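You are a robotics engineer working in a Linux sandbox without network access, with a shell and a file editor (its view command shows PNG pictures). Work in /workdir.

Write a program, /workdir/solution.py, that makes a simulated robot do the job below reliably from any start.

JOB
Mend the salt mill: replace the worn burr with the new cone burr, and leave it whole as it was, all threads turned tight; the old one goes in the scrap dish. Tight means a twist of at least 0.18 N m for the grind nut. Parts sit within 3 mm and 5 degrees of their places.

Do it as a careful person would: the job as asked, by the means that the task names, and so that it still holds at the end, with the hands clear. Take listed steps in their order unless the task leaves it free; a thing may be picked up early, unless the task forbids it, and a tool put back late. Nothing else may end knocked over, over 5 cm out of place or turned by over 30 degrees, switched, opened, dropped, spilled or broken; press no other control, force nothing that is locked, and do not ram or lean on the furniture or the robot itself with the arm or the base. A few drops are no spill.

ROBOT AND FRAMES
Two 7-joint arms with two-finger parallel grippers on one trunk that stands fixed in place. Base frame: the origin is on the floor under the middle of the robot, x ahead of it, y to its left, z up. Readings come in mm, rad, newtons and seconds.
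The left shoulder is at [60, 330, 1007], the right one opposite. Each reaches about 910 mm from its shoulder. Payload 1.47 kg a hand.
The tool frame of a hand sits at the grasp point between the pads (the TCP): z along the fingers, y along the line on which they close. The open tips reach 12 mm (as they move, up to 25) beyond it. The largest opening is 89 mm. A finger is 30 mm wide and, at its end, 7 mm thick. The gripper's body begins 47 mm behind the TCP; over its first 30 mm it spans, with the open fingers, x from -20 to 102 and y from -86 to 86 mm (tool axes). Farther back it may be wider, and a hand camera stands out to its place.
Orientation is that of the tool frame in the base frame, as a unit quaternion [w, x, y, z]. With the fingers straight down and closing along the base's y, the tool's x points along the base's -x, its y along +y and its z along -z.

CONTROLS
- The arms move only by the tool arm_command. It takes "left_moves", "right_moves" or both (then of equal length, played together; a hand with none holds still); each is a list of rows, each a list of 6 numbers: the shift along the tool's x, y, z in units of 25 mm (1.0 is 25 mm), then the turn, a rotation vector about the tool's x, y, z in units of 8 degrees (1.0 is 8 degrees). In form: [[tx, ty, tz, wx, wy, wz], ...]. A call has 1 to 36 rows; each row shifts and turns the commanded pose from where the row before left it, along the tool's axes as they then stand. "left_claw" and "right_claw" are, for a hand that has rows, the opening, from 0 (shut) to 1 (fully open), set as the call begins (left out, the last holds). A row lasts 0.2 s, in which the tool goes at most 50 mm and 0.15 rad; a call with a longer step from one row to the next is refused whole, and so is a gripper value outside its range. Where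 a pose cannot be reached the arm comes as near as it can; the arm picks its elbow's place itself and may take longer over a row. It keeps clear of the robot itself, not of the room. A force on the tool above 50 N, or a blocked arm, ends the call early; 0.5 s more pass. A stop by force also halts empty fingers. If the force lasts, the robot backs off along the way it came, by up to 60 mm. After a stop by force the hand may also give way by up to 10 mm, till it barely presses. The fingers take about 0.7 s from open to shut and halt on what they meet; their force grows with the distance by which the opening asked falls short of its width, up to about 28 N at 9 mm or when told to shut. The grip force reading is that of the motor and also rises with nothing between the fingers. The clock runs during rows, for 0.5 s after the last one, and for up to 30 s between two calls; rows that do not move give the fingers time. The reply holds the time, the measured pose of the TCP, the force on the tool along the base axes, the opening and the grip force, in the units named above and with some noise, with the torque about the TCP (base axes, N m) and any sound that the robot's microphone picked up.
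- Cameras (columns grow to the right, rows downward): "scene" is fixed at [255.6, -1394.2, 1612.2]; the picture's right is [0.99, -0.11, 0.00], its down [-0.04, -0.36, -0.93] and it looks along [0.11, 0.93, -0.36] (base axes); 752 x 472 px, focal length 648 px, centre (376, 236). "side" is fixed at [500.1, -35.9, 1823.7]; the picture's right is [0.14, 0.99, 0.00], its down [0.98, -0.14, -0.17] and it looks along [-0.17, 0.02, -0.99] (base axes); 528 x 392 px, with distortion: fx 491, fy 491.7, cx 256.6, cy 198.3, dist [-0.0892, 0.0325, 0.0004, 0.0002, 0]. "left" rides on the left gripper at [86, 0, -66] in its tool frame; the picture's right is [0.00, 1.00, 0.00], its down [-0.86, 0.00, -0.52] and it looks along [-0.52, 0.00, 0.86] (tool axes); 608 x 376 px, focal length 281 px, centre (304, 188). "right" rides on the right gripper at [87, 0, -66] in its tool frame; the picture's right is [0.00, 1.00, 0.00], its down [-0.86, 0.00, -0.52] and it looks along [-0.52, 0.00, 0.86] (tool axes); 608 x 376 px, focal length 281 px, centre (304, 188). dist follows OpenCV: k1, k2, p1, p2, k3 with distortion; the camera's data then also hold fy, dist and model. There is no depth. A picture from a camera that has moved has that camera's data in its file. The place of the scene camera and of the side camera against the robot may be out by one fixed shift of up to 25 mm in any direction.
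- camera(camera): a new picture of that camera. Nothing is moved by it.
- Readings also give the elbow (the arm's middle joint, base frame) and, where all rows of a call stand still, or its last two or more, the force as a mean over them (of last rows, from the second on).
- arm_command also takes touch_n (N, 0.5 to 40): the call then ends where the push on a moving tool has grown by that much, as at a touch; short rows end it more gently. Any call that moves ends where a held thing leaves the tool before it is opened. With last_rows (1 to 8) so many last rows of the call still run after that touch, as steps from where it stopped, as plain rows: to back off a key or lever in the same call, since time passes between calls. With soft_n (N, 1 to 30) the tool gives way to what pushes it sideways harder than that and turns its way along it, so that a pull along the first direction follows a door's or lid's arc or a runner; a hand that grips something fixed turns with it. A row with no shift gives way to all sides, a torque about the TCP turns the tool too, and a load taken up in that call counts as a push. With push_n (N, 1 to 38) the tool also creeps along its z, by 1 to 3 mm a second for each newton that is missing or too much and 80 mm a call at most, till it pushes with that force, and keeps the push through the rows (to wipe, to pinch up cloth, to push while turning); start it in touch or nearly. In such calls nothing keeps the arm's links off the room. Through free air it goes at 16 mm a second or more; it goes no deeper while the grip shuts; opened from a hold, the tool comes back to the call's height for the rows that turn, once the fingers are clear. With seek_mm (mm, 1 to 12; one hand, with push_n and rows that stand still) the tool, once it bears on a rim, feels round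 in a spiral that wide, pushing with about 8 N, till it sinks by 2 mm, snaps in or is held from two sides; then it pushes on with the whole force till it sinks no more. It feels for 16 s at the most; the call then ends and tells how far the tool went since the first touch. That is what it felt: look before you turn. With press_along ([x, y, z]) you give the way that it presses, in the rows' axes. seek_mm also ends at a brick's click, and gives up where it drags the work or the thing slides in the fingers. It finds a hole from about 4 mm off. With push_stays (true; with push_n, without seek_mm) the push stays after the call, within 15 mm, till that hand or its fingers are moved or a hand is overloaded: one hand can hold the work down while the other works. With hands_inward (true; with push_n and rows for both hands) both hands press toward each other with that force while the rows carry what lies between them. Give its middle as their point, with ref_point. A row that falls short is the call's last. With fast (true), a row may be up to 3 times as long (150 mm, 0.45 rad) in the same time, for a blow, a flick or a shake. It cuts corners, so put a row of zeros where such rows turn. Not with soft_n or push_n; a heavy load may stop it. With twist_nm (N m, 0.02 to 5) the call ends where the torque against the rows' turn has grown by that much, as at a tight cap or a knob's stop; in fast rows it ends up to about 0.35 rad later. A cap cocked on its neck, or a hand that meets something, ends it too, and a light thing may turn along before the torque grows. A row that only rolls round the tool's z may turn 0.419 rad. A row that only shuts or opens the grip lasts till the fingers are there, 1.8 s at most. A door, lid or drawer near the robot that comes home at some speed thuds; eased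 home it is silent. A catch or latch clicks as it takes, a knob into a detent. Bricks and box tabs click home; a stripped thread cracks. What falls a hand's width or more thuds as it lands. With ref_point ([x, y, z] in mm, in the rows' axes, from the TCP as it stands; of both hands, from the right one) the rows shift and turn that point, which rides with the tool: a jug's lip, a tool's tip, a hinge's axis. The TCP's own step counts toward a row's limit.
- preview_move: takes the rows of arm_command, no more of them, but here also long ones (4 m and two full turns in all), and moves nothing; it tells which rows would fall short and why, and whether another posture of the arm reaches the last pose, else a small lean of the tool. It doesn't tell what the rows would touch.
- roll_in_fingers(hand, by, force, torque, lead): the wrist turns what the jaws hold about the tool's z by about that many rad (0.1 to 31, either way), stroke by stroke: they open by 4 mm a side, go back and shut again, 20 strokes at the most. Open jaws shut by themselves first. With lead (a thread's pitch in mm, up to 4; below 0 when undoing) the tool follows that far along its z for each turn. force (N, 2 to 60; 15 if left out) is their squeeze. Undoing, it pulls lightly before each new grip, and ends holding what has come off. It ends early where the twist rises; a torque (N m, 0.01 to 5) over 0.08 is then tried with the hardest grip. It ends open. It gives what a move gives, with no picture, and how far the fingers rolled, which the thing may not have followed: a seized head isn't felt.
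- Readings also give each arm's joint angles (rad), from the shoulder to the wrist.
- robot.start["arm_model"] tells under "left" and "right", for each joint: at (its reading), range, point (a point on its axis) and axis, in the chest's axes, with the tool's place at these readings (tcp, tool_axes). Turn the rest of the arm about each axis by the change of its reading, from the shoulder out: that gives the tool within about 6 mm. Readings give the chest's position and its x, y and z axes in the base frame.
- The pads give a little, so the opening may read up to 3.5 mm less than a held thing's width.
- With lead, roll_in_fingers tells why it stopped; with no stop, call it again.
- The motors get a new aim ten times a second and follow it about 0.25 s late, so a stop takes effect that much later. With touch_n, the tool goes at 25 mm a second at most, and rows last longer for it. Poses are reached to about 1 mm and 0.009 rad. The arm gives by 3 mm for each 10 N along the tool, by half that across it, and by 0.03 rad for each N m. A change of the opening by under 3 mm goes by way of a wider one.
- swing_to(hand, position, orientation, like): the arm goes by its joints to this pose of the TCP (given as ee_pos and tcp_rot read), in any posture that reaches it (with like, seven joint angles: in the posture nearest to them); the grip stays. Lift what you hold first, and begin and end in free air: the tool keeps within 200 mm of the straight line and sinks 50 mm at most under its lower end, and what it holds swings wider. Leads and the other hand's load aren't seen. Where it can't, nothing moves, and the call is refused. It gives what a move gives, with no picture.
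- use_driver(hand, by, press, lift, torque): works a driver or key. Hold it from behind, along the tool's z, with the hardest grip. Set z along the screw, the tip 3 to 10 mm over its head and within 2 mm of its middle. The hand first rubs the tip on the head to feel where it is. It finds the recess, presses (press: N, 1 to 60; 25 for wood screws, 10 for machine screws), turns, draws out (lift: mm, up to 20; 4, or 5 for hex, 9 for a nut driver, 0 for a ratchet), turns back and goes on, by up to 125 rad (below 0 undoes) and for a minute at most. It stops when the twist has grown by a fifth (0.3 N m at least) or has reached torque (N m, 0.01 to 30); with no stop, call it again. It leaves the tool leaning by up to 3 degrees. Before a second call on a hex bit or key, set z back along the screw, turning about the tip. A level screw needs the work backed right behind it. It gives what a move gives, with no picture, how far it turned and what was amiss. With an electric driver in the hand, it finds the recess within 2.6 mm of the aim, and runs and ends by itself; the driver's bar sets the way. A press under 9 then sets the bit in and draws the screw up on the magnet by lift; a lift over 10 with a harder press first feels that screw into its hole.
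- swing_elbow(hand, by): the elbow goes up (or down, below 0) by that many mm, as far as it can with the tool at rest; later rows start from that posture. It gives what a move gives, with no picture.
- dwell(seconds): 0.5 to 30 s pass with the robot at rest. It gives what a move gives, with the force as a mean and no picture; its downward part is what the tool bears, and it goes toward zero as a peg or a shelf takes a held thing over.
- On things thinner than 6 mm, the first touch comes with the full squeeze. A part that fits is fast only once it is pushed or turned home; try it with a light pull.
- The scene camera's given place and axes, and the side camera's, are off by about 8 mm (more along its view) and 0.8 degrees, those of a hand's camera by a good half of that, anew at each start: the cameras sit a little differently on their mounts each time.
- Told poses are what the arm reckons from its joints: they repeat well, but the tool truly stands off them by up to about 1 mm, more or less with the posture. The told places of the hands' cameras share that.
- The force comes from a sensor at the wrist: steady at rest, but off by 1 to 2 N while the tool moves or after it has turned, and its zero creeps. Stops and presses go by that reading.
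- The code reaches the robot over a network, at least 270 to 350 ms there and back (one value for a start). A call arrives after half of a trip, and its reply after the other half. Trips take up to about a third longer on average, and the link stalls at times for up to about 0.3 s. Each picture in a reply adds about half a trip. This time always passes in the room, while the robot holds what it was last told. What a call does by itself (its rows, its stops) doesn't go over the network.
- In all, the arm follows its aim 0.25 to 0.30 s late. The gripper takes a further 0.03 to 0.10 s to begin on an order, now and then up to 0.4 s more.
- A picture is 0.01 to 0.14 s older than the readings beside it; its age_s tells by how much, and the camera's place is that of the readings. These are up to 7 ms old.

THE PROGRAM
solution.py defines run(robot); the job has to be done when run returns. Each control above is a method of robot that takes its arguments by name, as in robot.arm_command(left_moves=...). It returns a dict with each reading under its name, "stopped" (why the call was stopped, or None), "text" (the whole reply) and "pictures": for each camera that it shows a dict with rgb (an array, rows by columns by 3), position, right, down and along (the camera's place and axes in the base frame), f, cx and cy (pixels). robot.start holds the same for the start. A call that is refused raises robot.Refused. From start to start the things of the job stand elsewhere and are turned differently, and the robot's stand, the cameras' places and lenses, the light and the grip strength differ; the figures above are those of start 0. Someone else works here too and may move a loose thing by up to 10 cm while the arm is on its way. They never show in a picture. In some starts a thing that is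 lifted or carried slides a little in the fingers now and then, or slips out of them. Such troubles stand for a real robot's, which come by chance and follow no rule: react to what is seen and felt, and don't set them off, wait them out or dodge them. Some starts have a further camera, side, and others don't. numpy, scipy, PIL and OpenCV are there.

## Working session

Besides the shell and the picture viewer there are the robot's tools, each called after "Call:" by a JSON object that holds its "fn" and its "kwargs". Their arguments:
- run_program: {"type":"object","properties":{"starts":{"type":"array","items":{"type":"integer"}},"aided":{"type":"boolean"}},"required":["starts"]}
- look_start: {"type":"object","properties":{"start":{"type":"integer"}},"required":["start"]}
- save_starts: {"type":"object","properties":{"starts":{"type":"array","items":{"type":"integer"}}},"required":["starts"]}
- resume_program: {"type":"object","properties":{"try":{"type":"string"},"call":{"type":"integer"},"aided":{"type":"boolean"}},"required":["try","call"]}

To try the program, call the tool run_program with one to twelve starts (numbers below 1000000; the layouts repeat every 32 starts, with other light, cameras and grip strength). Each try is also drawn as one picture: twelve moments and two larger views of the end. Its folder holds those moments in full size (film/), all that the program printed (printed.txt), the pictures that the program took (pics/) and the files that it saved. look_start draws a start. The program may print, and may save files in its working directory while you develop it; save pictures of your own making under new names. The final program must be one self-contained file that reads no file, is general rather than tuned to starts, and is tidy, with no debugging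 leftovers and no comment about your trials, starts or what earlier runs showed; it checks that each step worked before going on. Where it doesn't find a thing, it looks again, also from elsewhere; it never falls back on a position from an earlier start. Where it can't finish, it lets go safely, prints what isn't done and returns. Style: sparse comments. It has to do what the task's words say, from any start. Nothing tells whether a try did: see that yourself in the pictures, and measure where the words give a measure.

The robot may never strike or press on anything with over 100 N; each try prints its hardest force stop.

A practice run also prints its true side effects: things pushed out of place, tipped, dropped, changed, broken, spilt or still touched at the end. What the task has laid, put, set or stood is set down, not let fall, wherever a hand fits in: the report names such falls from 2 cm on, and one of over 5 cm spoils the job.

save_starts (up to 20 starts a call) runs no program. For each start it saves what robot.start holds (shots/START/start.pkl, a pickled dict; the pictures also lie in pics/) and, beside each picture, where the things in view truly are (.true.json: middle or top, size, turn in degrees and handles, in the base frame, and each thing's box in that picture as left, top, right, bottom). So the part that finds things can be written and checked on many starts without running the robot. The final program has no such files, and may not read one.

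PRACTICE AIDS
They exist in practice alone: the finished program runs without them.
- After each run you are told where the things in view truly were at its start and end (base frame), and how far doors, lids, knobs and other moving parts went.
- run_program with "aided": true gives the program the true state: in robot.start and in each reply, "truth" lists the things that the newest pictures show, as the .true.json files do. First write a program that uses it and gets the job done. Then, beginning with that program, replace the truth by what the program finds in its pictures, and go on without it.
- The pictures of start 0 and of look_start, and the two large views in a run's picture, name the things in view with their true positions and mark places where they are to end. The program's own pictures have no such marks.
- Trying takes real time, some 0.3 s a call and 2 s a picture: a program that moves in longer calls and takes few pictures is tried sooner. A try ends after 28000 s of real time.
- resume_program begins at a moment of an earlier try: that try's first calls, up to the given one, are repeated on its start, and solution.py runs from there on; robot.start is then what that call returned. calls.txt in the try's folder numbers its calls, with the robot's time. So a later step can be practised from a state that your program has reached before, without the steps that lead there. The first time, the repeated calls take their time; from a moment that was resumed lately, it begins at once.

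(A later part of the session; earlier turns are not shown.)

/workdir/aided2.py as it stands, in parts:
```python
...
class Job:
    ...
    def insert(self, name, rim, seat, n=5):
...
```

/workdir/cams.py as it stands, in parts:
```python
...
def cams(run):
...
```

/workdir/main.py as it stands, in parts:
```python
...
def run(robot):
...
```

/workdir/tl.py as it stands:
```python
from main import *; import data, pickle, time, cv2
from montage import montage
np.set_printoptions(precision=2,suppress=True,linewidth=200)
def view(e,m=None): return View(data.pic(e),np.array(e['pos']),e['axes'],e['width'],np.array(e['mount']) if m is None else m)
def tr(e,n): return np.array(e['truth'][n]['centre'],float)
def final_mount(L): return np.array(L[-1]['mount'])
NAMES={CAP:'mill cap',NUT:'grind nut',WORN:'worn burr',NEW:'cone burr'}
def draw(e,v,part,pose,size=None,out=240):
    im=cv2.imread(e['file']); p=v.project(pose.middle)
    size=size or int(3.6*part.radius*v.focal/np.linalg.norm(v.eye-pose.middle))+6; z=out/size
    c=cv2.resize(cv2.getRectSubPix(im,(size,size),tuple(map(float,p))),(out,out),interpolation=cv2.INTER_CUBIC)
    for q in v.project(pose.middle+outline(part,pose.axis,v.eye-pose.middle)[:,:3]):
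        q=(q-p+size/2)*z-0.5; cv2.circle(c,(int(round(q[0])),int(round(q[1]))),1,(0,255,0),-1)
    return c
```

Call:
{"fn": "run_program", "kwargs": {"starts": [92,93,94,95,96,97,98,99,100,101,102,103], "aided": false}}

```text
start 92: the program ran to its end; ended at 750 s after 392 calls; force stops 0; side effects: none; picture: runs/046_start92/film.png
truly, at the start (base frame, mm): salt mill middle [564.0, -56.0, 962.0], turned -72.0 degrees; cone burr middle [645.0, 7.0, 903.0], turned -2.0 degrees; mill cap middle [564.0, -56.0, 1020.0], turned -72.0 degrees; scrap top [541.0, 98.0, 894.0], turned 171.0 degrees; scrap dish middle [541.0, 98.0, 900.0], turned 171.0 degrees; teaspoon middle [670.0, 150.0, 897.0], turned -90.0 degrees
truly, at the end (base frame, mm): salt mill middle [566.0, -53.0, 962.0], turned -72.0 degrees; cone burr middle [566.0, -53.0, 1008.0], turned -21.0 degrees; mill cap middle [566.0, -53.0, 1020.0], turned -71.0 degrees; worn burr middle [540.0, 96.0, 907.0], turned -86.0 degrees; scrap top [541.0, 98.0, 894.0], turned 171.0 degrees; cereal bowl middle [740.0, -280.0, 921.0], turned -90.0 degrees; scrap dish middle [541.0, 98.0, 900.0], turned 171.0 degrees
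truly, parts that move: kettle switch turns from 0 (shut) to 14 (open) degrees: 0 at the start, 0 to 0 on the way, 0 at the end; kettle lid turns from 0 (shut) to 82 (open) degrees: -0 at the start, -0 to -0 on the way, -0 at the end; kitchen scale tare button slides from 0 (shut) to 2 (open) mm: -0 at the start, -0 to -0 on the way, -0 at the end; cutlery drawer slides from 0 (shut) to 420 (open) mm: 0 at the start, 0 to 0 on the way, 0 at the end; cloth drawer slides from 0 (shut) to 420 (open) mm: 0 at the start, 0 to 0 on the way, 0 at the end; store cupboard door turns from 0 (shut) to 100 (open) degrees: 0 at the start, 0 to 0 on the way, 0 at the end
The mill is mended.

start 93: the program ran to its end; ended at 710 s after 357 calls; force stops 0; side effects: none; picture: runs/046_start93/film.png
truly, at the start (base frame, mm): salt mill middle [648.0, -151.0, 962.0], turned -73.0 degrees; cone burr middle [688.0, -237.0, 903.0], turned 73.0 degrees; mill cap middle [648.0, -151.0, 1020.0], turned -73.0 degrees; scrap top [648.0, 14.0, 894.0], turned 114.0 degrees
truly, at the end (base frame, mm): salt mill middle [649.0, -148.0, 962.0], turned -72.0 degrees; cone burr middle [649.0, -148.0, 1008.0], turned -83.0 degrees; mill cap middle [649.0, -148.0, 1020.0], turned -73.0 degrees; worn burr middle [649.0, 14.0, 907.0], turned -75.0 degrees; scrap top [648.0, 14.0, 894.0], turned 114.0 degrees
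truly, parts that move: kitchen scale tare button slides from 0 (shut) to 2 (open) mm: -0 at the start, -0 to -0 on the way, -0 at the end; kettle switch turns from 0 (shut) to 14 (open) degrees: 0 at the start, 0 to 0 on the way, 0 at the end; kettle lid turns from 0 (shut) to 82 (open) degrees: -0 at the start, -0 to -0 on the way, -0 at the end; cutlery drawer slides from 0 (shut) to 420 (open) mm: 0 at the start, 0 to 0 on the way, 0 at the end; cloth drawer slides from 0 (shut) to 420 (open) mm: 0 at the start, 0 to 0 on the way, 0 at the end; store cupboard door turns from 0 (shut) to 100 (open) degrees: 0 at the start, 0 to 0 on the way, 0 at the end
The mill is mended.

start 94: the program ran to its end; ended at 628 s after 326 calls; force stops 0; side effects: none; picture: runs/046_start94/film.png
truly, at the start (base frame, mm): salt mill middle [572.0, -107.0, 962.0], turned -131.0 degrees; cone burr middle [629.0, -4.0, 903.0], turned -25.0 degrees; mill cap middle [572.0, -107.0, 1020.0], turned -131.0 degrees; scrap top [638.0, 117.0, 894.0], turned -5.0 degrees; scrap dish middle [638.0, 117.0, 900.0], turned -5.0 degrees
truly, at the end (base frame, mm): salt mill middle [573.0, -105.0, 962.0], turned -132.0 degrees; cone burr middle [573.0, -105.0, 1008.0], turned -33.0 degrees; mill cap middle [573.0, -105.0, 1020.0], turned -132.0 degrees; worn burr middle [643.0, 115.0, 907.0], turned -136.0 degrees; scrap top [638.0, 117.0, 894.0], turned -5.0 degrees
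truly, parts that move: kitchen scale tare button slides from 0 (shut) to 2 (open) mm: -0 at the start, -0 to -0 on the way, -0 at the end; kettle switch turns from 0 (shut) to 14 (open) degrees: 0 at the start, 0 to 0 on the way, 0 at the end; kettle lid turns from 0 (shut) to 82 (open) degrees: -0 at the start, -0 to -0 on the way, -0 at the end; cutlery drawer slides from 0 (shut) to 420 (open) mm: 0 at the start, 0 to 0 on the way, 0 at the end; cloth drawer slides from 0 (shut) to 420 (open) mm: 0 at the start, 0 to 0 on the way, 0 at the end; store cupboard door turns from 0 (shut) to 100 (open) degrees: 0 at the start, 0 to 0 on the way, 0 at the end
The mill is mended.

start 95: the program ran to its end; ended at 669 s after 340 calls; force stops 0; side effects: none; picture: runs/046_start95/film.png
truly, at the start (base frame, mm): salt mill middle [520.0, -169.0, 962.0], turned -97.0 degrees; cone burr middle [662.0, -201.0, 903.0], turned -93.0 degrees; mill cap middle [520.0, -169.0, 1020.0], turned -97.0 degrees; scrap top [600.0, 15.0, 894.0], turned 46.0 degrees; scrap dish middle [600.0, 15.0, 900.0], turned 46.0 degrees
truly, at the end (base frame, mm): salt mill middle [519.0, -167.0, 962.0], turned -96.0 degrees; cone burr middle [519.0, -167.0, 1008.0], turned 97.0 degrees; mill cap middle [519.0, -167.0, 1020.0], turned -96.0 degrees; worn burr middle [600.0, 15.0, 907.0], turned -96.0 degrees; scrap top [600.0, 15.0, 894.0], turned 46.0 degrees; kitchen scale tare button middle [754.0, -295.0, 909.0], slid to -0.0 (shut 0.0, open 2.0)
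truly, parts that move: kettle switch turns from 0 (shut) to 14 (open) degrees: 0 at the start, 0 to 0 on the way, 0 at the end; kitchen scale tare button slides from 0 (shut) to 2 (open) mm: -0 at the start, -0 to -0 on the way, -0 at the end; kettle lid turns from 0 (shut) to 82 (open) degrees: -0 at the start, -0 to -0 on the way, -0 at the end; cutlery drawer slides from 0 (shut) to 420 (open) mm: 0 at the start, 0 to 0 on the way, 0 at the end; cloth drawer slides from 0 (shut) to 420 (open) mm: 0 at the start, 0 to 0 on the way, 0 at the end; store cupboard door turns from 0 (shut) to 100 (open) degrees: 0 at the start, 0 to 0 on the way, 0 at the end
The mill is mended.

start 96: the program ran to its end; ended at 632 s after 332 calls; force stops 0; side effects: none; picture: runs/046_start96/film.png
truly, at the start (base frame, mm): salt mill middle [488.0, 19.0, 962.0], turned -90.0 degrees; cone burr middle [568.0, 72.0, 903.0], turned -152.0 degrees; mill cap middle [488.0, 19.0, 1020.0], turned -90.0 degrees; scrap top [506.0, -131.0, 894.0], turned 116.0 degrees; scrap dish middle [506.0, -131.0, 900.0], turned 116.0 degrees
truly, at the end (base frame, mm): salt mill middle [488.0, 18.0, 962.0], turned -88.0 degrees; cone burr middle [488.0, 18.0, 1008.0], turned 172.0 degrees; mill cap middle [488.0, 18.0, 1020.0], turned -89.0 degrees; worn burr middle [506.0, -132.0, 907.0], turned -87.0 degrees; scrap top [506.0, -131.0, 894.0], turned 116.0 degrees; scrap dish middle [506.0, -131.0, 900.0], turned 116.0 degrees; cereal bowl middle [740.0, -330.0, 921.0], turned -90.0 degrees; kitchen scale tare button middle [704.0, -195.0, 909.0], slid to -0.0 (shut 0.0, open 2.0)
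truly, parts that move: kettle switch turns from 0 (shut) to 14 (open) degrees: 0 at the start, 0 to 0 on the way, 0 at the end; kettle lid turns from 0 (shut) to 82 (open) degrees: -0 at the start, -0 to -0 on the way, -0 at the end; kitchen scale tare button slides from 0 (shut) to 2 (open) mm: -0 at the start, -0 to -0 on the way, -0 at the end; cutlery drawer slides from 0 (shut) to 420 (open) mm: 0 at the start, 0 to 0 on the way, 0 at the end; store cupboard door turns from 0 (shut) to 100 (open) degrees: 0 at the start, 0 to 0 on the way, 0 at the end; cloth drawer slides from 0 (shut) to 420 (open) mm: 0 at the start, 0 to 0 on the way, 0 at the end
The mill is mended.

start 97: the program ran to its end; ended at 634 s after 339 calls; force stops 0; side effects: none; picture: runs/046_start97/film.png
truly, at the start (base frame, mm): salt mill middle [522.0, -60.0, 962.0], turned -100.0 degrees; cone burr middle [502.0, 16.0, 903.0], turned -121.0 degrees; mill cap middle [522.0, -60.0, 1020.0], turned -100.0 degrees; scrap top [465.0, 178.0, 894.0], turned 129.0 degrees; kitchen scale tare button middle [654.0, -145.0, 909.0], slid to -0.0 (shut 0.0, open 2.0); scrap dish middle [465.0, 178.0, 900.0], turned 129.0 degrees
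truly, at the end (base frame, mm): salt mill middle [522.0, -62.0, 962.0], turned -101.0 degrees; cone burr middle [522.0, -63.0, 1008.0], turned 123.0 degrees; mill cap middle [522.0, -62.0, 1020.0], turned -102.0 degrees; worn burr middle [465.0, 177.0, 907.0], turned -101.0 degrees; scrap top [465.0, 178.0, 894.0], turned 129.0 degrees; scrap dish middle [465.0, 178.0, 900.0], turned 129.0 degrees; cereal bowl middle [690.0, -280.0, 921.0], turned -90.0 degrees; kitchen scale tare button middle [654.0, -145.0, 909.0], slid to -0.0 (shut 0.0, open 2.0)
truly, parts that move: kitchen scale tare button slides from 0 (shut) to 2 (open) mm: -0 at the start, -0 to -0 on the way, -0 at the end; kettle switch turns from 0 (shut) to 14 (open) degrees: 0 at the start, 0 to 0 on the way, 0 at the end; kettle lid turns from 0 (shut) to 82 (open) degrees: -0 at the start, -0 to -0 on the way, -0 at the end; cutlery drawer slides from 0 (shut) to 420 (open) mm: 0 at the start, 0 to 0 on the way, 0 at the end; cloth drawer slides from 0 (shut) to 420 (open) mm: 0 at the start, 0 to 0 on the way, 0 at the end; store cupboard door turns from 0 (shut) to 100 (open) degrees: 0 at the start, 0 to 0 on the way, 0 at the end
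The mill is mended.

start 98: the program ran to its end; ended at 662 s after 349 calls; force stops 0; side effects: none; picture: runs/046_start98/film.png
truly, at the start (base frame, mm): salt mill middle [579.0, -196.0, 962.0], turned -102.0 degrees; cone burr middle [632.0, -56.0, 903.0], turned 151.0 degrees; mill cap middle [579.0, -196.0, 1020.0], turned -102.0 degrees; scrap top [589.0, 56.0, 894.0], turned -76.0 degrees; scrap dish middle [589.0, 56.0, 900.0], turned -76.0 degrees; teaspoon middle [720.0, 50.0, 897.0], turned -90.0 degrees
truly, at the end (base frame, mm): salt mill middle [578.0, -194.0, 962.0], turned -102.0 degrees; cone burr middle [578.0, -195.0, 1008.0], turned 147.0 degrees; mill cap middle [578.0, -194.0, 1020.0], turned -102.0 degrees; worn burr middle [587.0, 57.0, 907.0], turned -98.0 degrees; scrap top [589.0, 56.0, 894.0], turned -76.0 degrees
truly, parts that move: kettle switch turns from 0 (shut) to 14 (open) degrees: 0 at the start, 0 to 0 on the way, 0 at the end; kitchen scale tare button slides from 0 (shut) to 2 (open) mm: -0 at the start, -0 to -0 on the way, -0 at the end; kettle lid turns from 0 (shut) to 82 (open) degrees: -0 at the start, -0 to -0 on the way, -0 at the end; cutlery drawer slides from 0 (shut) to 420 (open) mm: 0 at the start, 0 to 0 on the way, 0 at the end; cloth drawer slides from 0 (shut) to 420 (open) mm: 0 at the start, 0 to 0 on the way, 0 at the end; store cupboard door turns from 0 (shut) to 100 (open) degrees: 0 at the start, 0 to 0 on the way, 0 at the end
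The mill is mended.

start 99: the program ran to its end; ended at 654 s after 339 calls; force stops 0; side effects: none; picture: runs/046_start99/film.png
truly, at the start (base frame, mm): salt mill middle [493.0, -111.0, 962.0], turned -133.0 degrees; cone burr middle [600.0, 5.0, 903.0], turned 177.0 degrees; mill cap middle [493.0, -111.0, 1020.0], turned -133.0 degrees; scrap top [560.0, 130.0, 894.0], turned -90.0 degrees; scrap dish middle [560.0, 130.0, 900.0], turned -90.0 degrees
truly, at the end (base frame, mm): salt mill middle [492.0, -109.0, 962.0], turned -132.0 degrees; cone burr middle [492.0, -109.0, 1008.0], turned 178.0 degrees; mill cap middle [492.0, -109.0, 1020.0], turned -131.0 degrees; worn burr middle [561.0, 130.0, 907.0], turned -132.0 degrees; scrap top [560.0, 130.0, 894.0], turned -90.0 degrees; kitchen scale tare button middle [704.0, -245.0, 909.0], slid to -0.0 (shut 0.0, open 2.0); scrap dish middle [560.0, 130.0, 900.0], turned -90.0 degrees; cereal bowl middle [740.0, -380.0, 921.0], turned -90.0 degrees
truly, parts that move: kettle switch turns from 0 (shut) to 14 (open) degrees: 0 at the start, 0 to 0 on the way, 0 at the end; kettle lid turns from 0 (shut) to 82 (open) degrees: -0 at the start, -0 to -0 on the way, -0 at the end; kitchen scale tare button slides from 0 (shut) to 2 (open) mm: -0 at the start, -0 to -0 on the way, -0 at the end; cutlery drawer slides from 0 (shut) to 420 (open) mm: 0 at the start, 0 to 0 on the way, 0 at the end; cloth drawer slides from 0 (shut) to 420 (open) mm: 0 at the start, 0 to 0 on the way, 0 at the end; store cupboard door turns from 0 (shut) to 100 (open) degrees: 0 at the start, 0 to 0 on the way, 0 at the end
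The mill is mended.

start 100: the program ran to its end; ended at 747 s after 400 calls; force stops 0; side effects: none; picture: runs/046_start100/film.png
truly, at the start (base frame, mm): salt mill middle [655.0, -146.0, 962.0], turned -60.0 degrees; cone burr middle [682.0, 64.0, 903.0], turned 164.0 degrees; mill cap middle [655.0, -146.0, 1020.0], turned -60.0 degrees; scrap top [596.0, 163.0, 894.0], turned -106.0 degrees
truly, at the end (base frame, mm): salt mill middle [654.0, -146.0, 962.0], turned -63.0 degrees; cone burr middle [654.0, -147.0, 1008.0], turned 167.0 degrees; mill cap middle [654.0, -146.0, 1020.0], turned -62.0 degrees; worn burr middle [602.0, 164.0, 907.0], turned -60.0 degrees; scrap top [596.0, 163.0, 894.0], turned -106.0 degrees; scrap dish middle [596.0, 163.0, 900.0], turned -106.0 degrees
truly, parts that move: kitchen scale tare button slides from 0 (shut) to 2 (open) mm: -0 at the start, -0 to -0 on the way, -0 at the end; kettle switch turns from 0 (shut) to 14 (open) degrees: 0 at the start, 0 to 0 on the way, 0 at the end; kettle lid turns from 0 (shut) to 82 (open) degrees: -0 at the start, -0 to -0 on the way, -0 at the end; cutlery drawer slides from 0 (shut) to 420 (open) mm: 0 at the start, 0 to 0 on the way, 0 at the end; cloth drawer slides from 0 (shut) to 420 (open) mm: 0 at the start, 0 to 0 on the way, 0 at the end; store cupboard door turns from 0 (shut) to 100 (open) degrees: 0 at the start, 0 to 0 on the way, 0 at the end
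The mill is mended.

start 101: the program ran to its end; ended at 675 s after 353 calls; force stops 0; side effects: none; picture: runs/046_start101/film.png
truly, at the start (base frame, mm): salt mill middle [645.0, -245.0, 962.0], turned -29.0 degrees; cone burr middle [635.0, -147.0, 903.0], turned 179.0 degrees; mill cap middle [645.0, -245.0, 1020.0], turned -29.0 degrees; scrap top [616.0, 30.0, 894.0], turned -91.0 degrees
truly, at the end (base frame, mm): salt mill middle [645.0, -245.0, 962.0], turned -28.0 degrees; cone burr middle [645.0, -244.0, 1008.0], turned 94.0 degrees; mill cap middle [645.0, -245.0, 1020.0], turned -25.0 degrees; worn burr middle [614.0, 32.0, 907.0], turned -27.0 degrees; scrap top [616.0, 30.0, 894.0], turned -91.0 degrees
truly, parts that move: kitchen scale tare button slides from 0 (shut) to 2 (open) mm: -0 at the start, -0 to -0 on the way, -0 at the end; kettle switch turns from 0 (shut) to 14 (open) degrees: 0 at the start, 0 to 0 on the way, 0 at the end; kettle lid turns from 0 (shut) to 82 (open) degrees: -0 at the start, -0 to -0 on the way, -0 at the end; cutlery drawer slides from 0 (shut) to 420 (open) mm: 0 at the start, 0 to 0 on the way, 0 at the end; cloth drawer slides from 0 (shut) to 420 (open) mm: 0 at the start, 0 to 0 on the way, 0 at the end; store cupboard door turns from 0 (shut) to 100 (open) degrees: 0 at the start, 0 to 0 on the way, 0 at the end
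The mill is mended.

start 102: the program ran to its end; ended at 645 s after 339 calls; force stops 0; side effects: none; picture: runs/046_start102/film.png
truly, at the start (base frame, mm): salt mill middle [491.0, -187.0, 962.0], turned -45.0 degrees; cone burr middle [499.0, 15.0, 903.0], turned 9.0 degrees; mill cap middle [491.0, -187.0, 1020.0], turned -45.0 degrees; scrap top [483.0, 121.0, 894.0], turned -102.0 degrees; scrap dish middle [483.0, 121.0, 900.0], turned -102.0 degrees; teaspoon middle [620.0, 50.0, 897.0], turned -90.0 degrees; kitchen scale tare button middle [654.0, -245.0, 909.0], slid to -0.0 (shut 0.0, open 2.0)
truly, at the end (base frame, mm): salt mill middle [489.0, -185.0, 962.0], turned -44.0 degrees; cone burr middle [489.0, -185.0, 1008.0], turned 65.0 degrees; mill cap middle [489.0, -185.0, 1020.0], turned -44.0 degrees; worn burr middle [482.0, 121.0, 907.0], turned -39.0 degrees; scrap top [483.0, 121.0, 894.0], turned -102.0 degrees; kitchen scale tare button middle [654.0, -245.0, 909.0], slid to -0.0 (shut 0.0, open 2.0); cereal bowl middle [690.0, -380.0, 921.0], turned -90.0 degrees; scrap dish middle [483.0, 121.0, 900.0], turned -102.0 degrees
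truly, parts that move: kitchen scale tare button slides from 0 (shut) to 2 (open) mm: -0 at the start, -0 to -0 on the way, -0 at the end; kettle switch turns from 0 (shut) to 14 (open) degrees: 0 at the start, 0 to 0 on the way, 0 at the end; cutlery drawer slides from 0 (shut) to 420 (open) mm: 0 at the start, 0 to 0 on the way, 0 at the end; cloth drawer slides from 0 (shut) to 420 (open) mm: 0 at the start, 0 to 0 on the way, 0 at the end; store cupboard door turns from 0 (shut) to 100 (open) degrees: 0 at the start, 0 to 0 on the way, 0 at the end
The mill is mended.

start 103: the program ran to its end; ended at 656 s after 339 calls; force stops 0; side effects: none; picture: runs/046_start103/film.png
truly, at the start (base frame, mm): salt mill middle [583.0, -148.0, 962.0], turned -131.0 degrees; cone burr middle [590.0, -53.0, 903.0], turned 34.0 degrees; mill cap middle [583.0, -148.0, 1020.0], turned -131.0 degrees; scrap top [596.0, 119.0, 894.0], turned -123.0 degrees
truly, at the end (base frame, mm): salt mill middle [582.0, -147.0, 962.0], turned -133.0 degrees; cone burr middle [582.0, -147.0, 1008.0], turned -53.0 degrees; mill cap middle [582.0, -147.0, 1020.0], turned -131.0 degrees; worn burr middle [594.0, 119.0, 907.0], turned -135.0 degrees; scrap top [596.0, 119.0, 894.0], turned -123.0 degrees
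truly, parts that move: kettle switch turns from 0 (shut) to 14 (open) degrees: 0 at the start, 0 to 0 on the way, 0 at the end; kitchen scale tare button slides from 0 (shut) to 2 (open) mm: -0 at the start, -0 to -0 on the way, -0 at the end; kettle lid turns from 0 (shut) to 82 (open) degrees: -0 at the start, -0 to -0 on the way, -0 at the end; cutlery drawer slides from 0 (shut) to 420 (open) mm: 0 at the start, 0 to 0 on the way, 0 at the end; cloth drawer slides from 0 (shut) to 420 (open) mm: 0 at the start, 0 to 0 on the way, 0 at the end; store cupboard door turns from 0 (shut) to 100 (open) degrees: 0 at the start, 0 to 0 on the way, 0 at the end
The mill is mended.
```

```bash
cd /workdir; ls runs/046_start92; head -c 1500 runs/046_start92/calls.txt; echo; grep -c . runs/046_start92/calls.txt; grep -n -i -E "snap|thud|crack|left the tool" runs/046_start*/calls.txt | cut -c1-200 | head -40
```

```text
calls.txt
film
film.png
pics
printed.txt
solution.py
1 2.4 s arm_command
2 5.6 s arm_command
3 5.9 s camera
4 8.5 s arm_command
5 8.8 s camera
6 11.3 s arm_command
7 11.6 s camera
8 15.4 s arm_command
9 15.7 s camera
10 18.0 s arm_command
11 19.1 s arm_command
12 19.4 s camera
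13 21.9 s arm_command
14 25.6 s arm_command
15 25.9 s camera
16 28.3 s arm_command
17 29.4 s arm_command
18 29.7 s camera
19 31.8 s arm_command
20 35.2 s arm_command
21 36.3 s arm_command
22 36.7 s camera
23 39.1 s arm_command
24 41.0 s arm_command
25 41.3 s camera
26 50.2 s arm_command
27 51.9 s arm_command
28 52.2 s camera
29 54.8 s arm_command
30 55.1 s camera
31 57.6 s arm_command
32 58.0 s camera
33 63.1 s arm_command
34 63.4 s camera
35 65.7 s arm_command
36 67.0 s arm_command
37 67.3 s camera
38 69.7 s arm_command
39 73.4 s arm_command
40 73.8 s camera
41 76.1 s arm_command
42 77.2 s arm_command
43 77.5 s camera
44 79.7 s arm_command
45 83.4 s arm_command
46 84.5 s arm_command
47 84.8 s camera
48 87.4 s arm_command
49 89.1 s arm_command
50 89.4 s camera
51 123.0 s arm_command
52 125.2 s swing_to
53 127.5 s arm_command
54 127.8 s camera
55 130.3 s arm_command
56 130.7 s camera
57 132.6 s arm_command
58 135.1 s arm_command
59 138.0 s arm_command
60 139.5 s arm_command
61 140.0 s camera
62 142.9 s arm_command
63 144.2 s arm_command
64 144.5 s camera
65 146.8 s arm_command
66 148.5 s arm_command
67 148.8 s camera
68 151.4 s arm_command
69 151.8 s camera
70 152.4 s camera
71 154.3 s arm_command
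72 156.0 s arm_command
73 158.1 s arm_command
74 160.4 s ar
392
```

View /workdir/runs/046_start100/film.png

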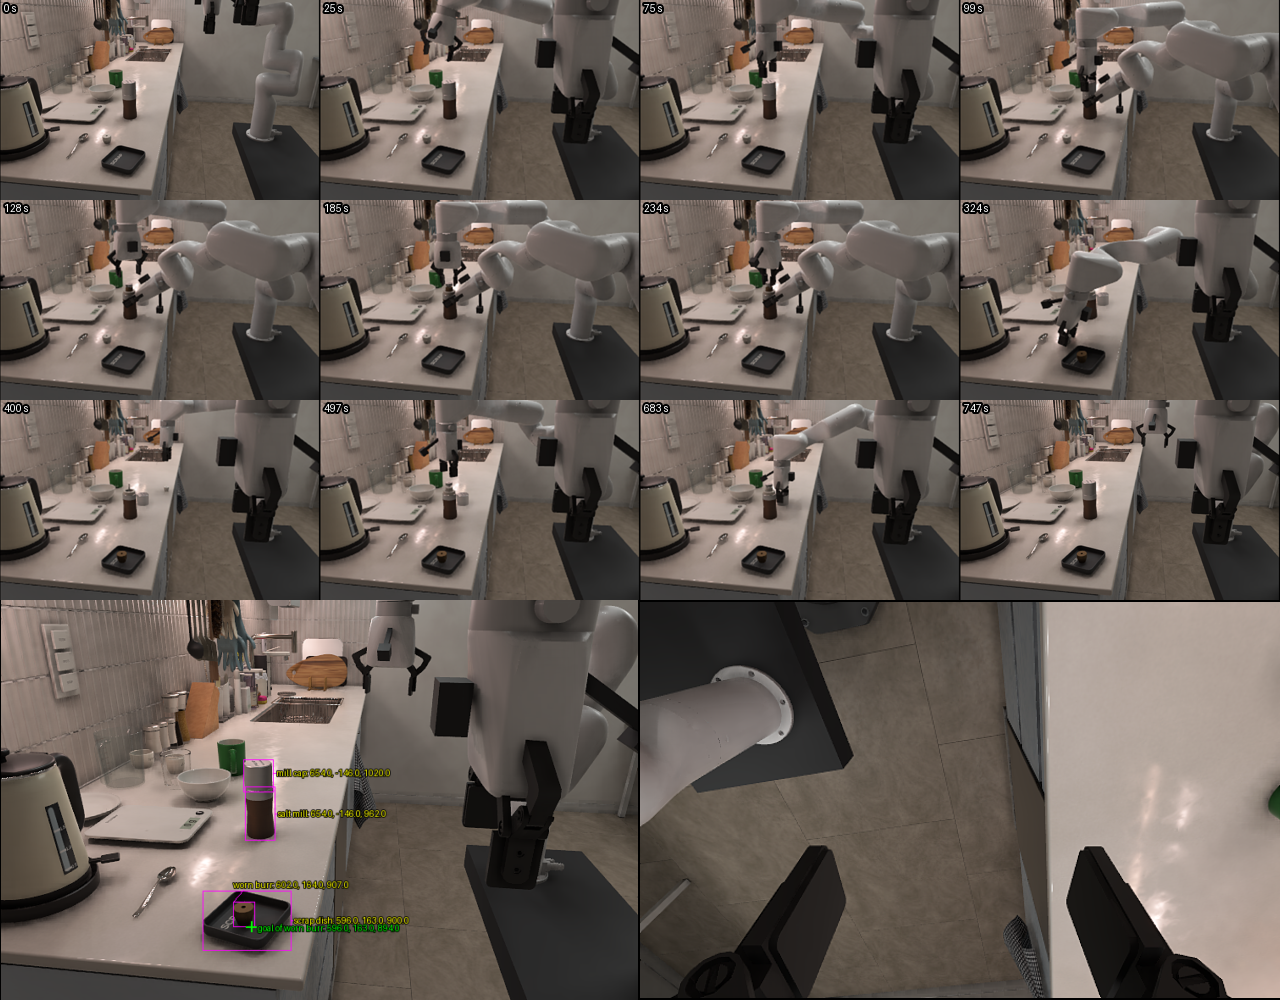

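```bash
cd /workdir; cat ul.py; cat cams.py
```

```text
from tl import *
from cams import cams
def uview(e,mount,width=0):
    pic=dict(e['meta']); pic['rgb']=cv2.imread(e['file'])[...,::-1].copy()
    return View(pic,e['tcp'],e['axes'],width,mount)
def umount(C,mill):
    mount=np.zeros(6); top=at(mill,155); rim=arc(CAP.profile[-1][1],count=48); new=[];px=[]
    for e in C[3:9]:
        v=uview(e,mount,89); spot,score=v.fit_in_depth(rim,top,36,np.arange(-12,13,4))
        if score>SURE: new.append(v); px.append(v.project(spot))
    for _ in range(2):
        mount[:],top,mis=calibrate(new,px,top); px=[v.project(v.fit(rim,top,3)[0]) for v in new]
    return mount
import json,glob,os,sys
import numpy as np
def cams(run):
    d=f'/workdir/runs/{run}/'
    calls=[l.split() for l in open(d+'calls.txt') if l[0].isdigit()]
    cs=[c for c in calls if c[-1]=='camera']
    fs=sorted(glob.glob(d+'pics/*_right.json'))[1:]
    out=[]
    for c,f in zip(cs,fs):
        j=json.load(open(f)); p=np.array(j['position']);F=np.array([j['right'],j['down'],j['along']])
        y=F[0]; z=-0.5171*F[1]+0.856*F[2]; z/=np.linalg.norm(z); x=np.cross(y,z)
        out.append(dict(call=int(c[0]),time=float(c[1]),file=f[:-5]+'.png',tcp=p-87*x+66*z,axes=np.array([x,y,z]).T,meta=j))
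    return out
if __name__=='__main__':
    for e in cams(sys.argv[1])[-int(sys.argv[2]):]:
        y,z=e['axes'].T[1:]
        print(e['call'],os.path.basename(e['file'])[:3],np.round(e['tcp']-[0,0,890]).astype(int),round(np.degrees(np.arctan2(-y[0],y[1]))),round(np.degrees(np.arccos(min(1,-z[2])))),end=' | ')
```

```bash
cd /workdir && python3 - <<'E'
from cams import cams
import numpy as np, os
for s in (94,92,100,93,101,98):
    C=cams(f'046_start{s}')
    print('==',s,len(C))
    print(' | '.join(f"{os.path.basename(e['file'])[:3]} "+','.join(str(int(round(v))) for v in e['tcp']-[0,0,890]) for e in C[9:]) if s in (94,92,100) else '')
E
```

```text
== 94 61
036 571,-107,195 | 039 572,-108,195 | 045 572,-107,195 | 051 572,-107,195 | 055 571,-107,195 | 057 571,-106,196 | 058 571,-106,196 | 078 573,-106,196 | 080 571,-106,195 | 150 571,-107,195 | 152 570,-107,196 | 165 638,117,220 | 169 629,117,84 | 174 629,118,89 | 177 572,-106,196 | 180 571,-106,196 | 183 630,-3,195 | 185 631,-3,195 | 189 628,-5,58 | 192 628,-3,39 | 194 628,-3,39 | 197 573,-106,204 | 211 572,-106,196 | 214 571,-106,196 | 216 572,-106,196 | 218 570,-107,196 | 221 610,-359,196 | 223 609,-360,195 | 225 609,-361,46 | 231 608,-361,27 | 233 609,-361,27 | 236 572,-106,204 | 246 571,-107,197 | 248 572,-104,196 | 253 572,-105,195 | 256 570,-104,195 | 261 571,-104,196 | 266 571,-104,196 | 269 572,-106,196 | 272 571,-106,196 | 328 572,-105,195 | 330 571,-106,196 | 337 572,-105,196 | 339 571,-104,196 | 342 629,-260,195 | 344 629,-260,196 | 347 629,-260,82 | 349 629,-260,38 | 351 629,-260,38 | 354 572,-105,232 | 366 572,-104,196 | 368 573,-105,196
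== 92 81
035 550,100,250 | 037 550,-100,249 | 040 550,-300,250 | 043 569,-35,223 | 046 611,-69,189 | 050 558,27,255 | 054 566,-54,185 | 059 613,-47,194 | 063 524,-90,249 | 068 564,-55,195 | 071 564,-56,195 | 077 563,-56,196 | 080 563,-56,196 | 084 563,-55,196 | 086 564,-55,196 | 087 564,-55,196 | 104 563,-55,196 | 106 562,-55,196 | 176 569,-319,195 | 178 568,-320,196 | 183 570,-322,78 | 187 570,-320,77 | 192 564,-56,195 | 195 562,-56,195 | 200 562,-57,195 | 202 562,-57,195 | 206 563,-56,196 | 208 562,-57,196 | 221 538,96,220 | 224 538,95,83 | 229 538,96,88 | 233 563,-56,196 | 235 562,-55,196 | 238 645,11,196 | 240 646,10,196 | 243 644,4,58 | 249 643,7,39 | 251 643,7,39 | 254 563,-56,205 | 268 564,-55,196 | 270 563,-56,196 | 272 563,-56,196 | 274 562,-57,195 | 277 570,-320,196 | 279 569,-321,195 | 283 569,-321,47 | 286 570,-319,27 | 288 570,-319,27 | 291 563,-56,204 | 303 564,-56,196 | 305 563,-52,196 | 310 564,-53,195 | 312 562,-52,195 | 318 563,-51,195 | 321 563,-51,195 | 324 564,-53,195 | 326 562,-54,196 | 385 564,-53,196 | 387 563,-53,195 | 393 564,-52,195 | 396 563,-51,195 | 399 550,-220,196 | 401 549,-220,196 | 404 549,-221,83 | 406 549,-220,38 | 408 549,-220,38 | 411 565,-53,232 | 420 566,-53,153 | 422 567,-55,161 | 427 565,-54,147 | 433 564,-53,195 | 435 564,-52,195
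== 100 78
038 654,-144,197 | 040 654,-146,195 | 047 654,-146,195 | 051 654,-146,194 | 054 654,-147,195 | 057 654,-147,196 | 058 654,-147,196 | 079 653,-146,196 | 082 652,-147,195 | 150 653,-146,194 | 153 653,-145,195 | 166 595,164,219 | 170 588,163,83 | 175 587,163,88 | 178 652,-147,196 | 181 651,-147,196 | 184 684,65,195 | 186 684,64,195 | 189 678,63,58 | 195 678,64,30 | 197 678,64,30 | 209 610,-480,195 | 211 610,-479,195 | 215 611,-480,58 | 221 611,-480,196 | 223 612,-480,195 | 226 545,-505,195 | 228 544,-505,195 | 232 535,-504,79 | 236 535,-503,79 | 241 535,-503,58 | 244 535,-503,39 | 246 535,-503,39 | 249 653,-147,204 | 261 653,-147,196 | 263 652,-147,196 | 265 653,-147,196 | 267 652,-146,196 | 270 649,-400,196 | 273 650,-400,195 | 276 649,-399,46 | 281 650,-398,27 | 283 650,-398,27 | 286 654,-147,205 | 299 653,-147,195 | 301 652,-146,195 | 306 653,-146,196 | 309 652,-146,195 | 314 652,-146,195 | 317 652,-146,195 | 320 653,-145,195 | 322 653,-147,195 | 385 654,-146,196 | 387 653,-147,195 | 393 654,-146,195 | 395 653,-145,196 | 398 629,-300,195 | 400 629,-299,195 | 403 629,-299,82 | 406 629,-300,38 | 408 629,-300,38 | 411 654,-146,232 | 417 655,-146,152 | 419 655,-145,160 | 427 649,-146,155 | 429 649,-146,162 | 438 652,-147,148 | 444 655,-146,196 | 446 653,-146,195
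== 93 69

== 101 67

== 98 62
```

```bash
cd /workdir && python3 - <<'E'
import cv2, numpy as np
def strip(run,ids):
    out=[]
    for i in ids:
        im=cv2.imread(f'runs/{run}/pics/{i:03d}_right.png'); im=cv2.resize(im,(400,247))
        cv2.putText(im,f'{run[-8:]} {i}',(5,18),0,0.55,(0,255,255),2); out.append(im)
    return np.hstack(out)
cv2.imwrite('v/a.png',np.vstack([strip('046_start92',[176,183,420,422]),strip('046_start100',[215,221,226,232]),strip('046_start100',[411,417,427,438])]))
E
sed -n '150,162p' runs/046_start92/calls.txt | tr '\n' ';'; echo; grep -c dwell runs/046_start*/calls.txt; python3 - <<'E'
import sys; sys.path.insert(0,'/workdir')
from cams import cams
import numpy as np, os
for s in (93,101):
    C=cams(f'046_start{s}')
    print('==',s,' | '.join(f"{os.path.basename(e['file'])[:3]} "+','.join(str(int(round(v))) for v in e['tcp']-[0,0,890]) for e in C[18:]))
E
```

```text
150 323.4 s arm_command;151 325.2 s arm_command;152 325.6 s camera;153 327.7 s arm_command;154 330.1 s arm_command;155 332.0 s arm_command;156 332.3 s camera;157 335.7 s arm_command;158 338.4 s arm_command;159 339.7 s swing_to;160 342.1 s arm_command;161 342.4 s camera;162 345.1 s arm_command;
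runs/046_start100/calls.txt:1
runs/046_start101/calls.txt:0
runs/046_start102/calls.txt:0
runs/046_start103/calls.txt:0
runs/046_start92/calls.txt:1
runs/046_start93/calls.txt:1
runs/046_start94/calls.txt:0
runs/046_start95/calls.txt:0
runs/046_start96/calls.txt:0
runs/046_start97/calls.txt:0
runs/046_start98/calls.txt:0
runs/046_start99/calls.txt:0
== 93 153 647,-150,196 | 155 647,-150,196 | 168 647,15,220 | 172 642,16,84 | 177 642,16,89 | 180 648,-150,197 | 182 647,-150,196 | 186 687,-238,196 | 188 688,-237,197 | 193 688,-237,59 | 195 689,-237,39 | 197 689,-237,39 | 200 648,-150,205 | 207 647,-150,144 | 213 647,-150,196 | 216 647,-151,196 | 218 648,-151,195 | 220 646,-150,196 | 223 650,-419,196 | 225 650,-420,196 | 229 650,-419,48 | 235 651,-419,196 | 237 651,-419,196 | 239 579,-430,196 | 242 580,-429,196 | 246 575,-428,77 | 250 575,-430,78 | 254 575,-429,47 | 260 575,-430,28 | 262 575,-430,28 | 265 647,-150,203 | 275 647,-149,197 | 277 647,-147,195 | 282 648,-149,196 | 284 647,-148,196 | 290 647,-148,195 | 295 647,-148,195 | 298 648,-148,196 | 300 647,-149,196 | 359 648,-148,197 | 361 647,-148,197 | 368 649,-147,196 | 370 647,-146,196 | 373 629,-320,196 | 375 630,-319,196 | 378 631,-320,83 | 380 630,-320,38 | 382 630,-320,38 | 385 648,-147,232 | 399 649,-147,196 | 401 649,-148,195
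== 101 149 644,-245,196 | 151 643,-245,196 | 166 614,32,220 | 170 615,31,83 | 175 614,32,88 | 179 646,-245,195 | 181 643,-245,195 | 184 635,-147,196 | 186 635,-146,196 | 190 635,-148,58 | 195 635,-148,38 | 197 635,-148,38 | 200 644,-244,205 | 206 645,-244,169 | 214 645,-244,195 | 217 644,-243,195 | 219 646,-244,195 | 221 643,-245,195 | 224 610,-480,196 | 226 610,-481,196 | 229 611,-480,46 | 232 610,-480,28 | 234 610,-480,28 | 237 645,-245,205 | 250 644,-245,196 | 252 643,-245,196 | 257 644,-245,196 | 259 642,-244,195 | 265 643,-244,195 | 270 643,-244,195 | 273 644,-245,196 | 275 643,-245,195 | 338 645,-244,196 | 340 643,-244,196 | 347 645,-244,196 | 349 644,-243,196 | 352 630,-400,195 | 354 629,-400,195 | 357 628,-400,83 | 362 628,-399,37 | 364 628,-399,37 | 367 645,-244,232 | 373 645,-245,160 | 375 645,-245,168 | 378 645,-244,232 | 380 643,-244,232 | 388 642,-245,156 | 395 644,-244,194 | 397 645,-244,195
```

View /workdir/v/a.png

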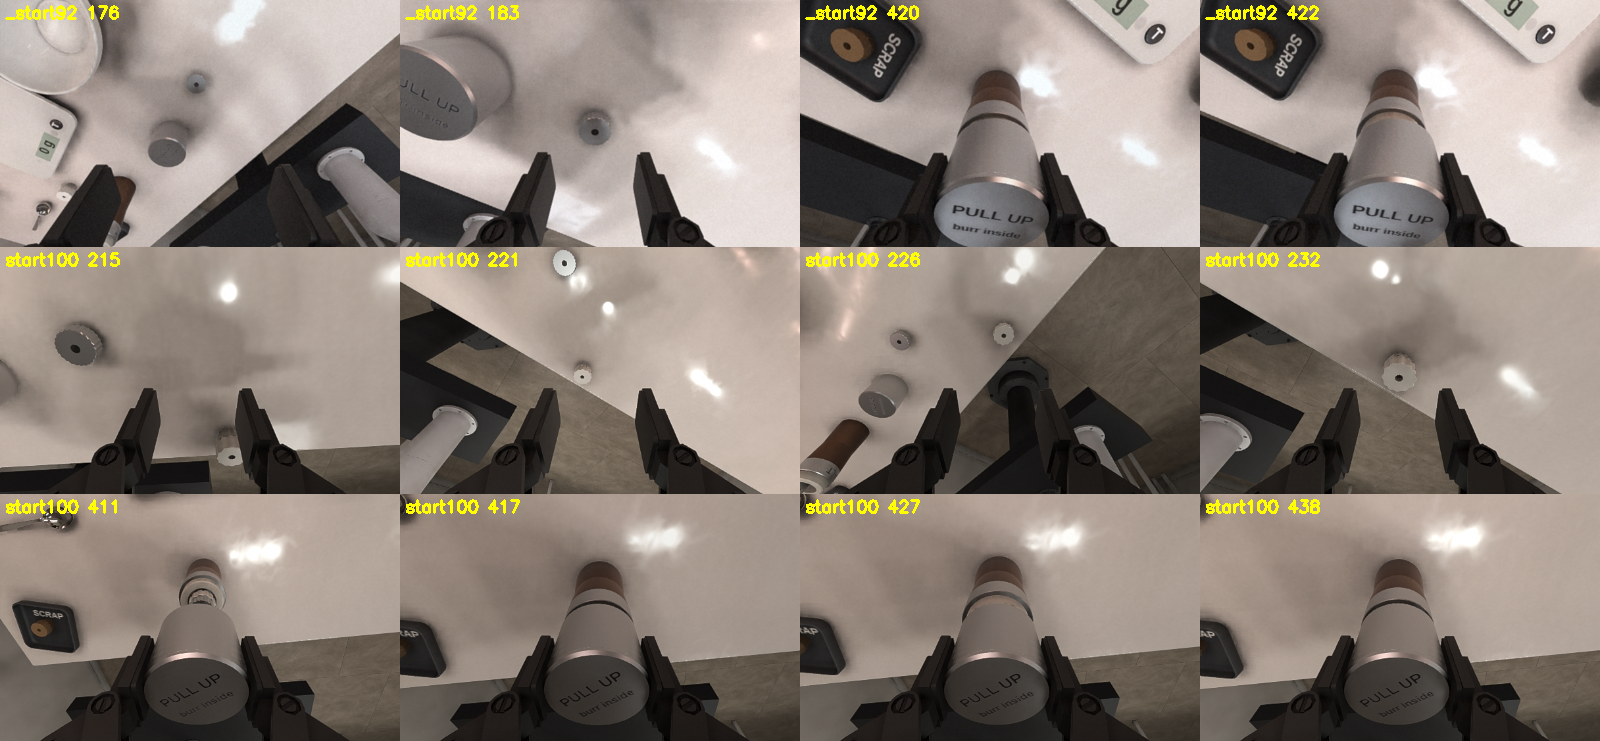

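```bash
cd /workdir && cat mk.py; tail -3 runs/046_start94/calls.txt; tail -2 runs/046_start100/calls.txt
```

```text
"""mk.py BODYFILE RUN:CALL ... : solution.py = main + dev + a run() that rebuilds the Job's state for the matching case and runs the body"""
import sys,json,pickle,re,numpy as np,base64,zlib,os
from tl import *
body=open(sys.argv[1]).read(); cases={}
for arg in sys.argv[2:]:
    run,call=arg.split(':'); call=int(call)
    cache=f'/tmp/case_{run}_{call}.pkl'
    if not os.path.exists(cache):
        s=int(run.split('start')[1]); st=pickle.load(open(f'shots/{s%32}/start.pkl','rb'))
        t=[float(l.split()[1]) for l in open(f'runs/{run}/calls.txt') if l.split()[0]==str(call)][0]
        A=data.load(f'runs/{run}'); e=[e for e in A if e['call']<=call][-1]; T={k:v['centre'] for k,v in e['truth'].items()}
        m=np.array(e['mount']); V=[view(x,m) for x in A[:9]]; T0={k:v['centre'] for k,v in A[8]['truth'].items()}
        sp,room,cl=map_counter(V,(620,-100),[(*T0['salt mill'][:2],29,155),(*T0['scrap dish'][:2],64,20),(*T0['cone burr'][:2],15,26)])
        pickle.dump(dict(dish_yaw=e['truth']['scrap dish']['yaw'],name=arg,t=t,mount=e['mount'],mill=e['mill'],T=T,room=room.astype(int).tolist(),cl=cl.tolist(),chest=list(map(float,st['chest position'])),
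            model={k:dict(point=[list(map(float,p)) for p in st['arm_model'][k]['point']]) for k in ('left','right')}),open(cache,'wb'))
    cases[arg]=pickle.load(open(cache,'rb'))
src=open('main.py').read()+open('dev.py').read()+f'''
def run(robot):
    import base64,zlib,pickle
    C=min(pickle.loads(zlib.decompress(base64.b64decode({base64.b64encode(zlib.compress(pickle.dumps(list(cases.values()))))!r}))),key=lambda c:abs(c['t']-robot.start['time']))
    case=C['name']; T0=C['T']
    robot.start.setdefault('arm_model', C['model']); robot.start.setdefault('chest position', C['chest'])
    j = Job(_Robot(robot)); h = j.hand
    j.mount[:] = C['mount']; j.mill = np.array(C['mill']); j.dish = np.array([*T0['scrap dish'][:2], C['dish_yaw']])
    j.spots,j.room,j.clutter=grid(at((620,-100)),(350,480),5.0),np.array(C['room'],float),np.array(C['cl']).reshape(-1,4)
    h.yaw = WORK_YAW; h.sync()
    if j.holder.pos[2] < 1000: j.holder.pitch = HOLD_PITCH; j.holding = True
    j.stack=[p for p in (WORN,NEW,NUT,CAP) if _NAMES[p] in T0 and apart(T0[_NAMES[p]],j.mill)<8 and T0[_NAMES[p]][2]>990]
    j.loose={{p:on_counter(p,T0[_NAMES[p]]) for p in (NEW,NUT,CAP) if _NAMES[p] in T0 and T0[_NAMES[p]][2]<930}}
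    print(case,robot.start['time'])
'''+''.join('    '+l+'\n' for l in body.split('\n'))
open('solution.py','w').write(src)
324 622.8 s arm_command
325 624.5 s arm_command
326 627.6 s arm_command
399 743.5 s arm_command
400 746.7 s arm_command
```

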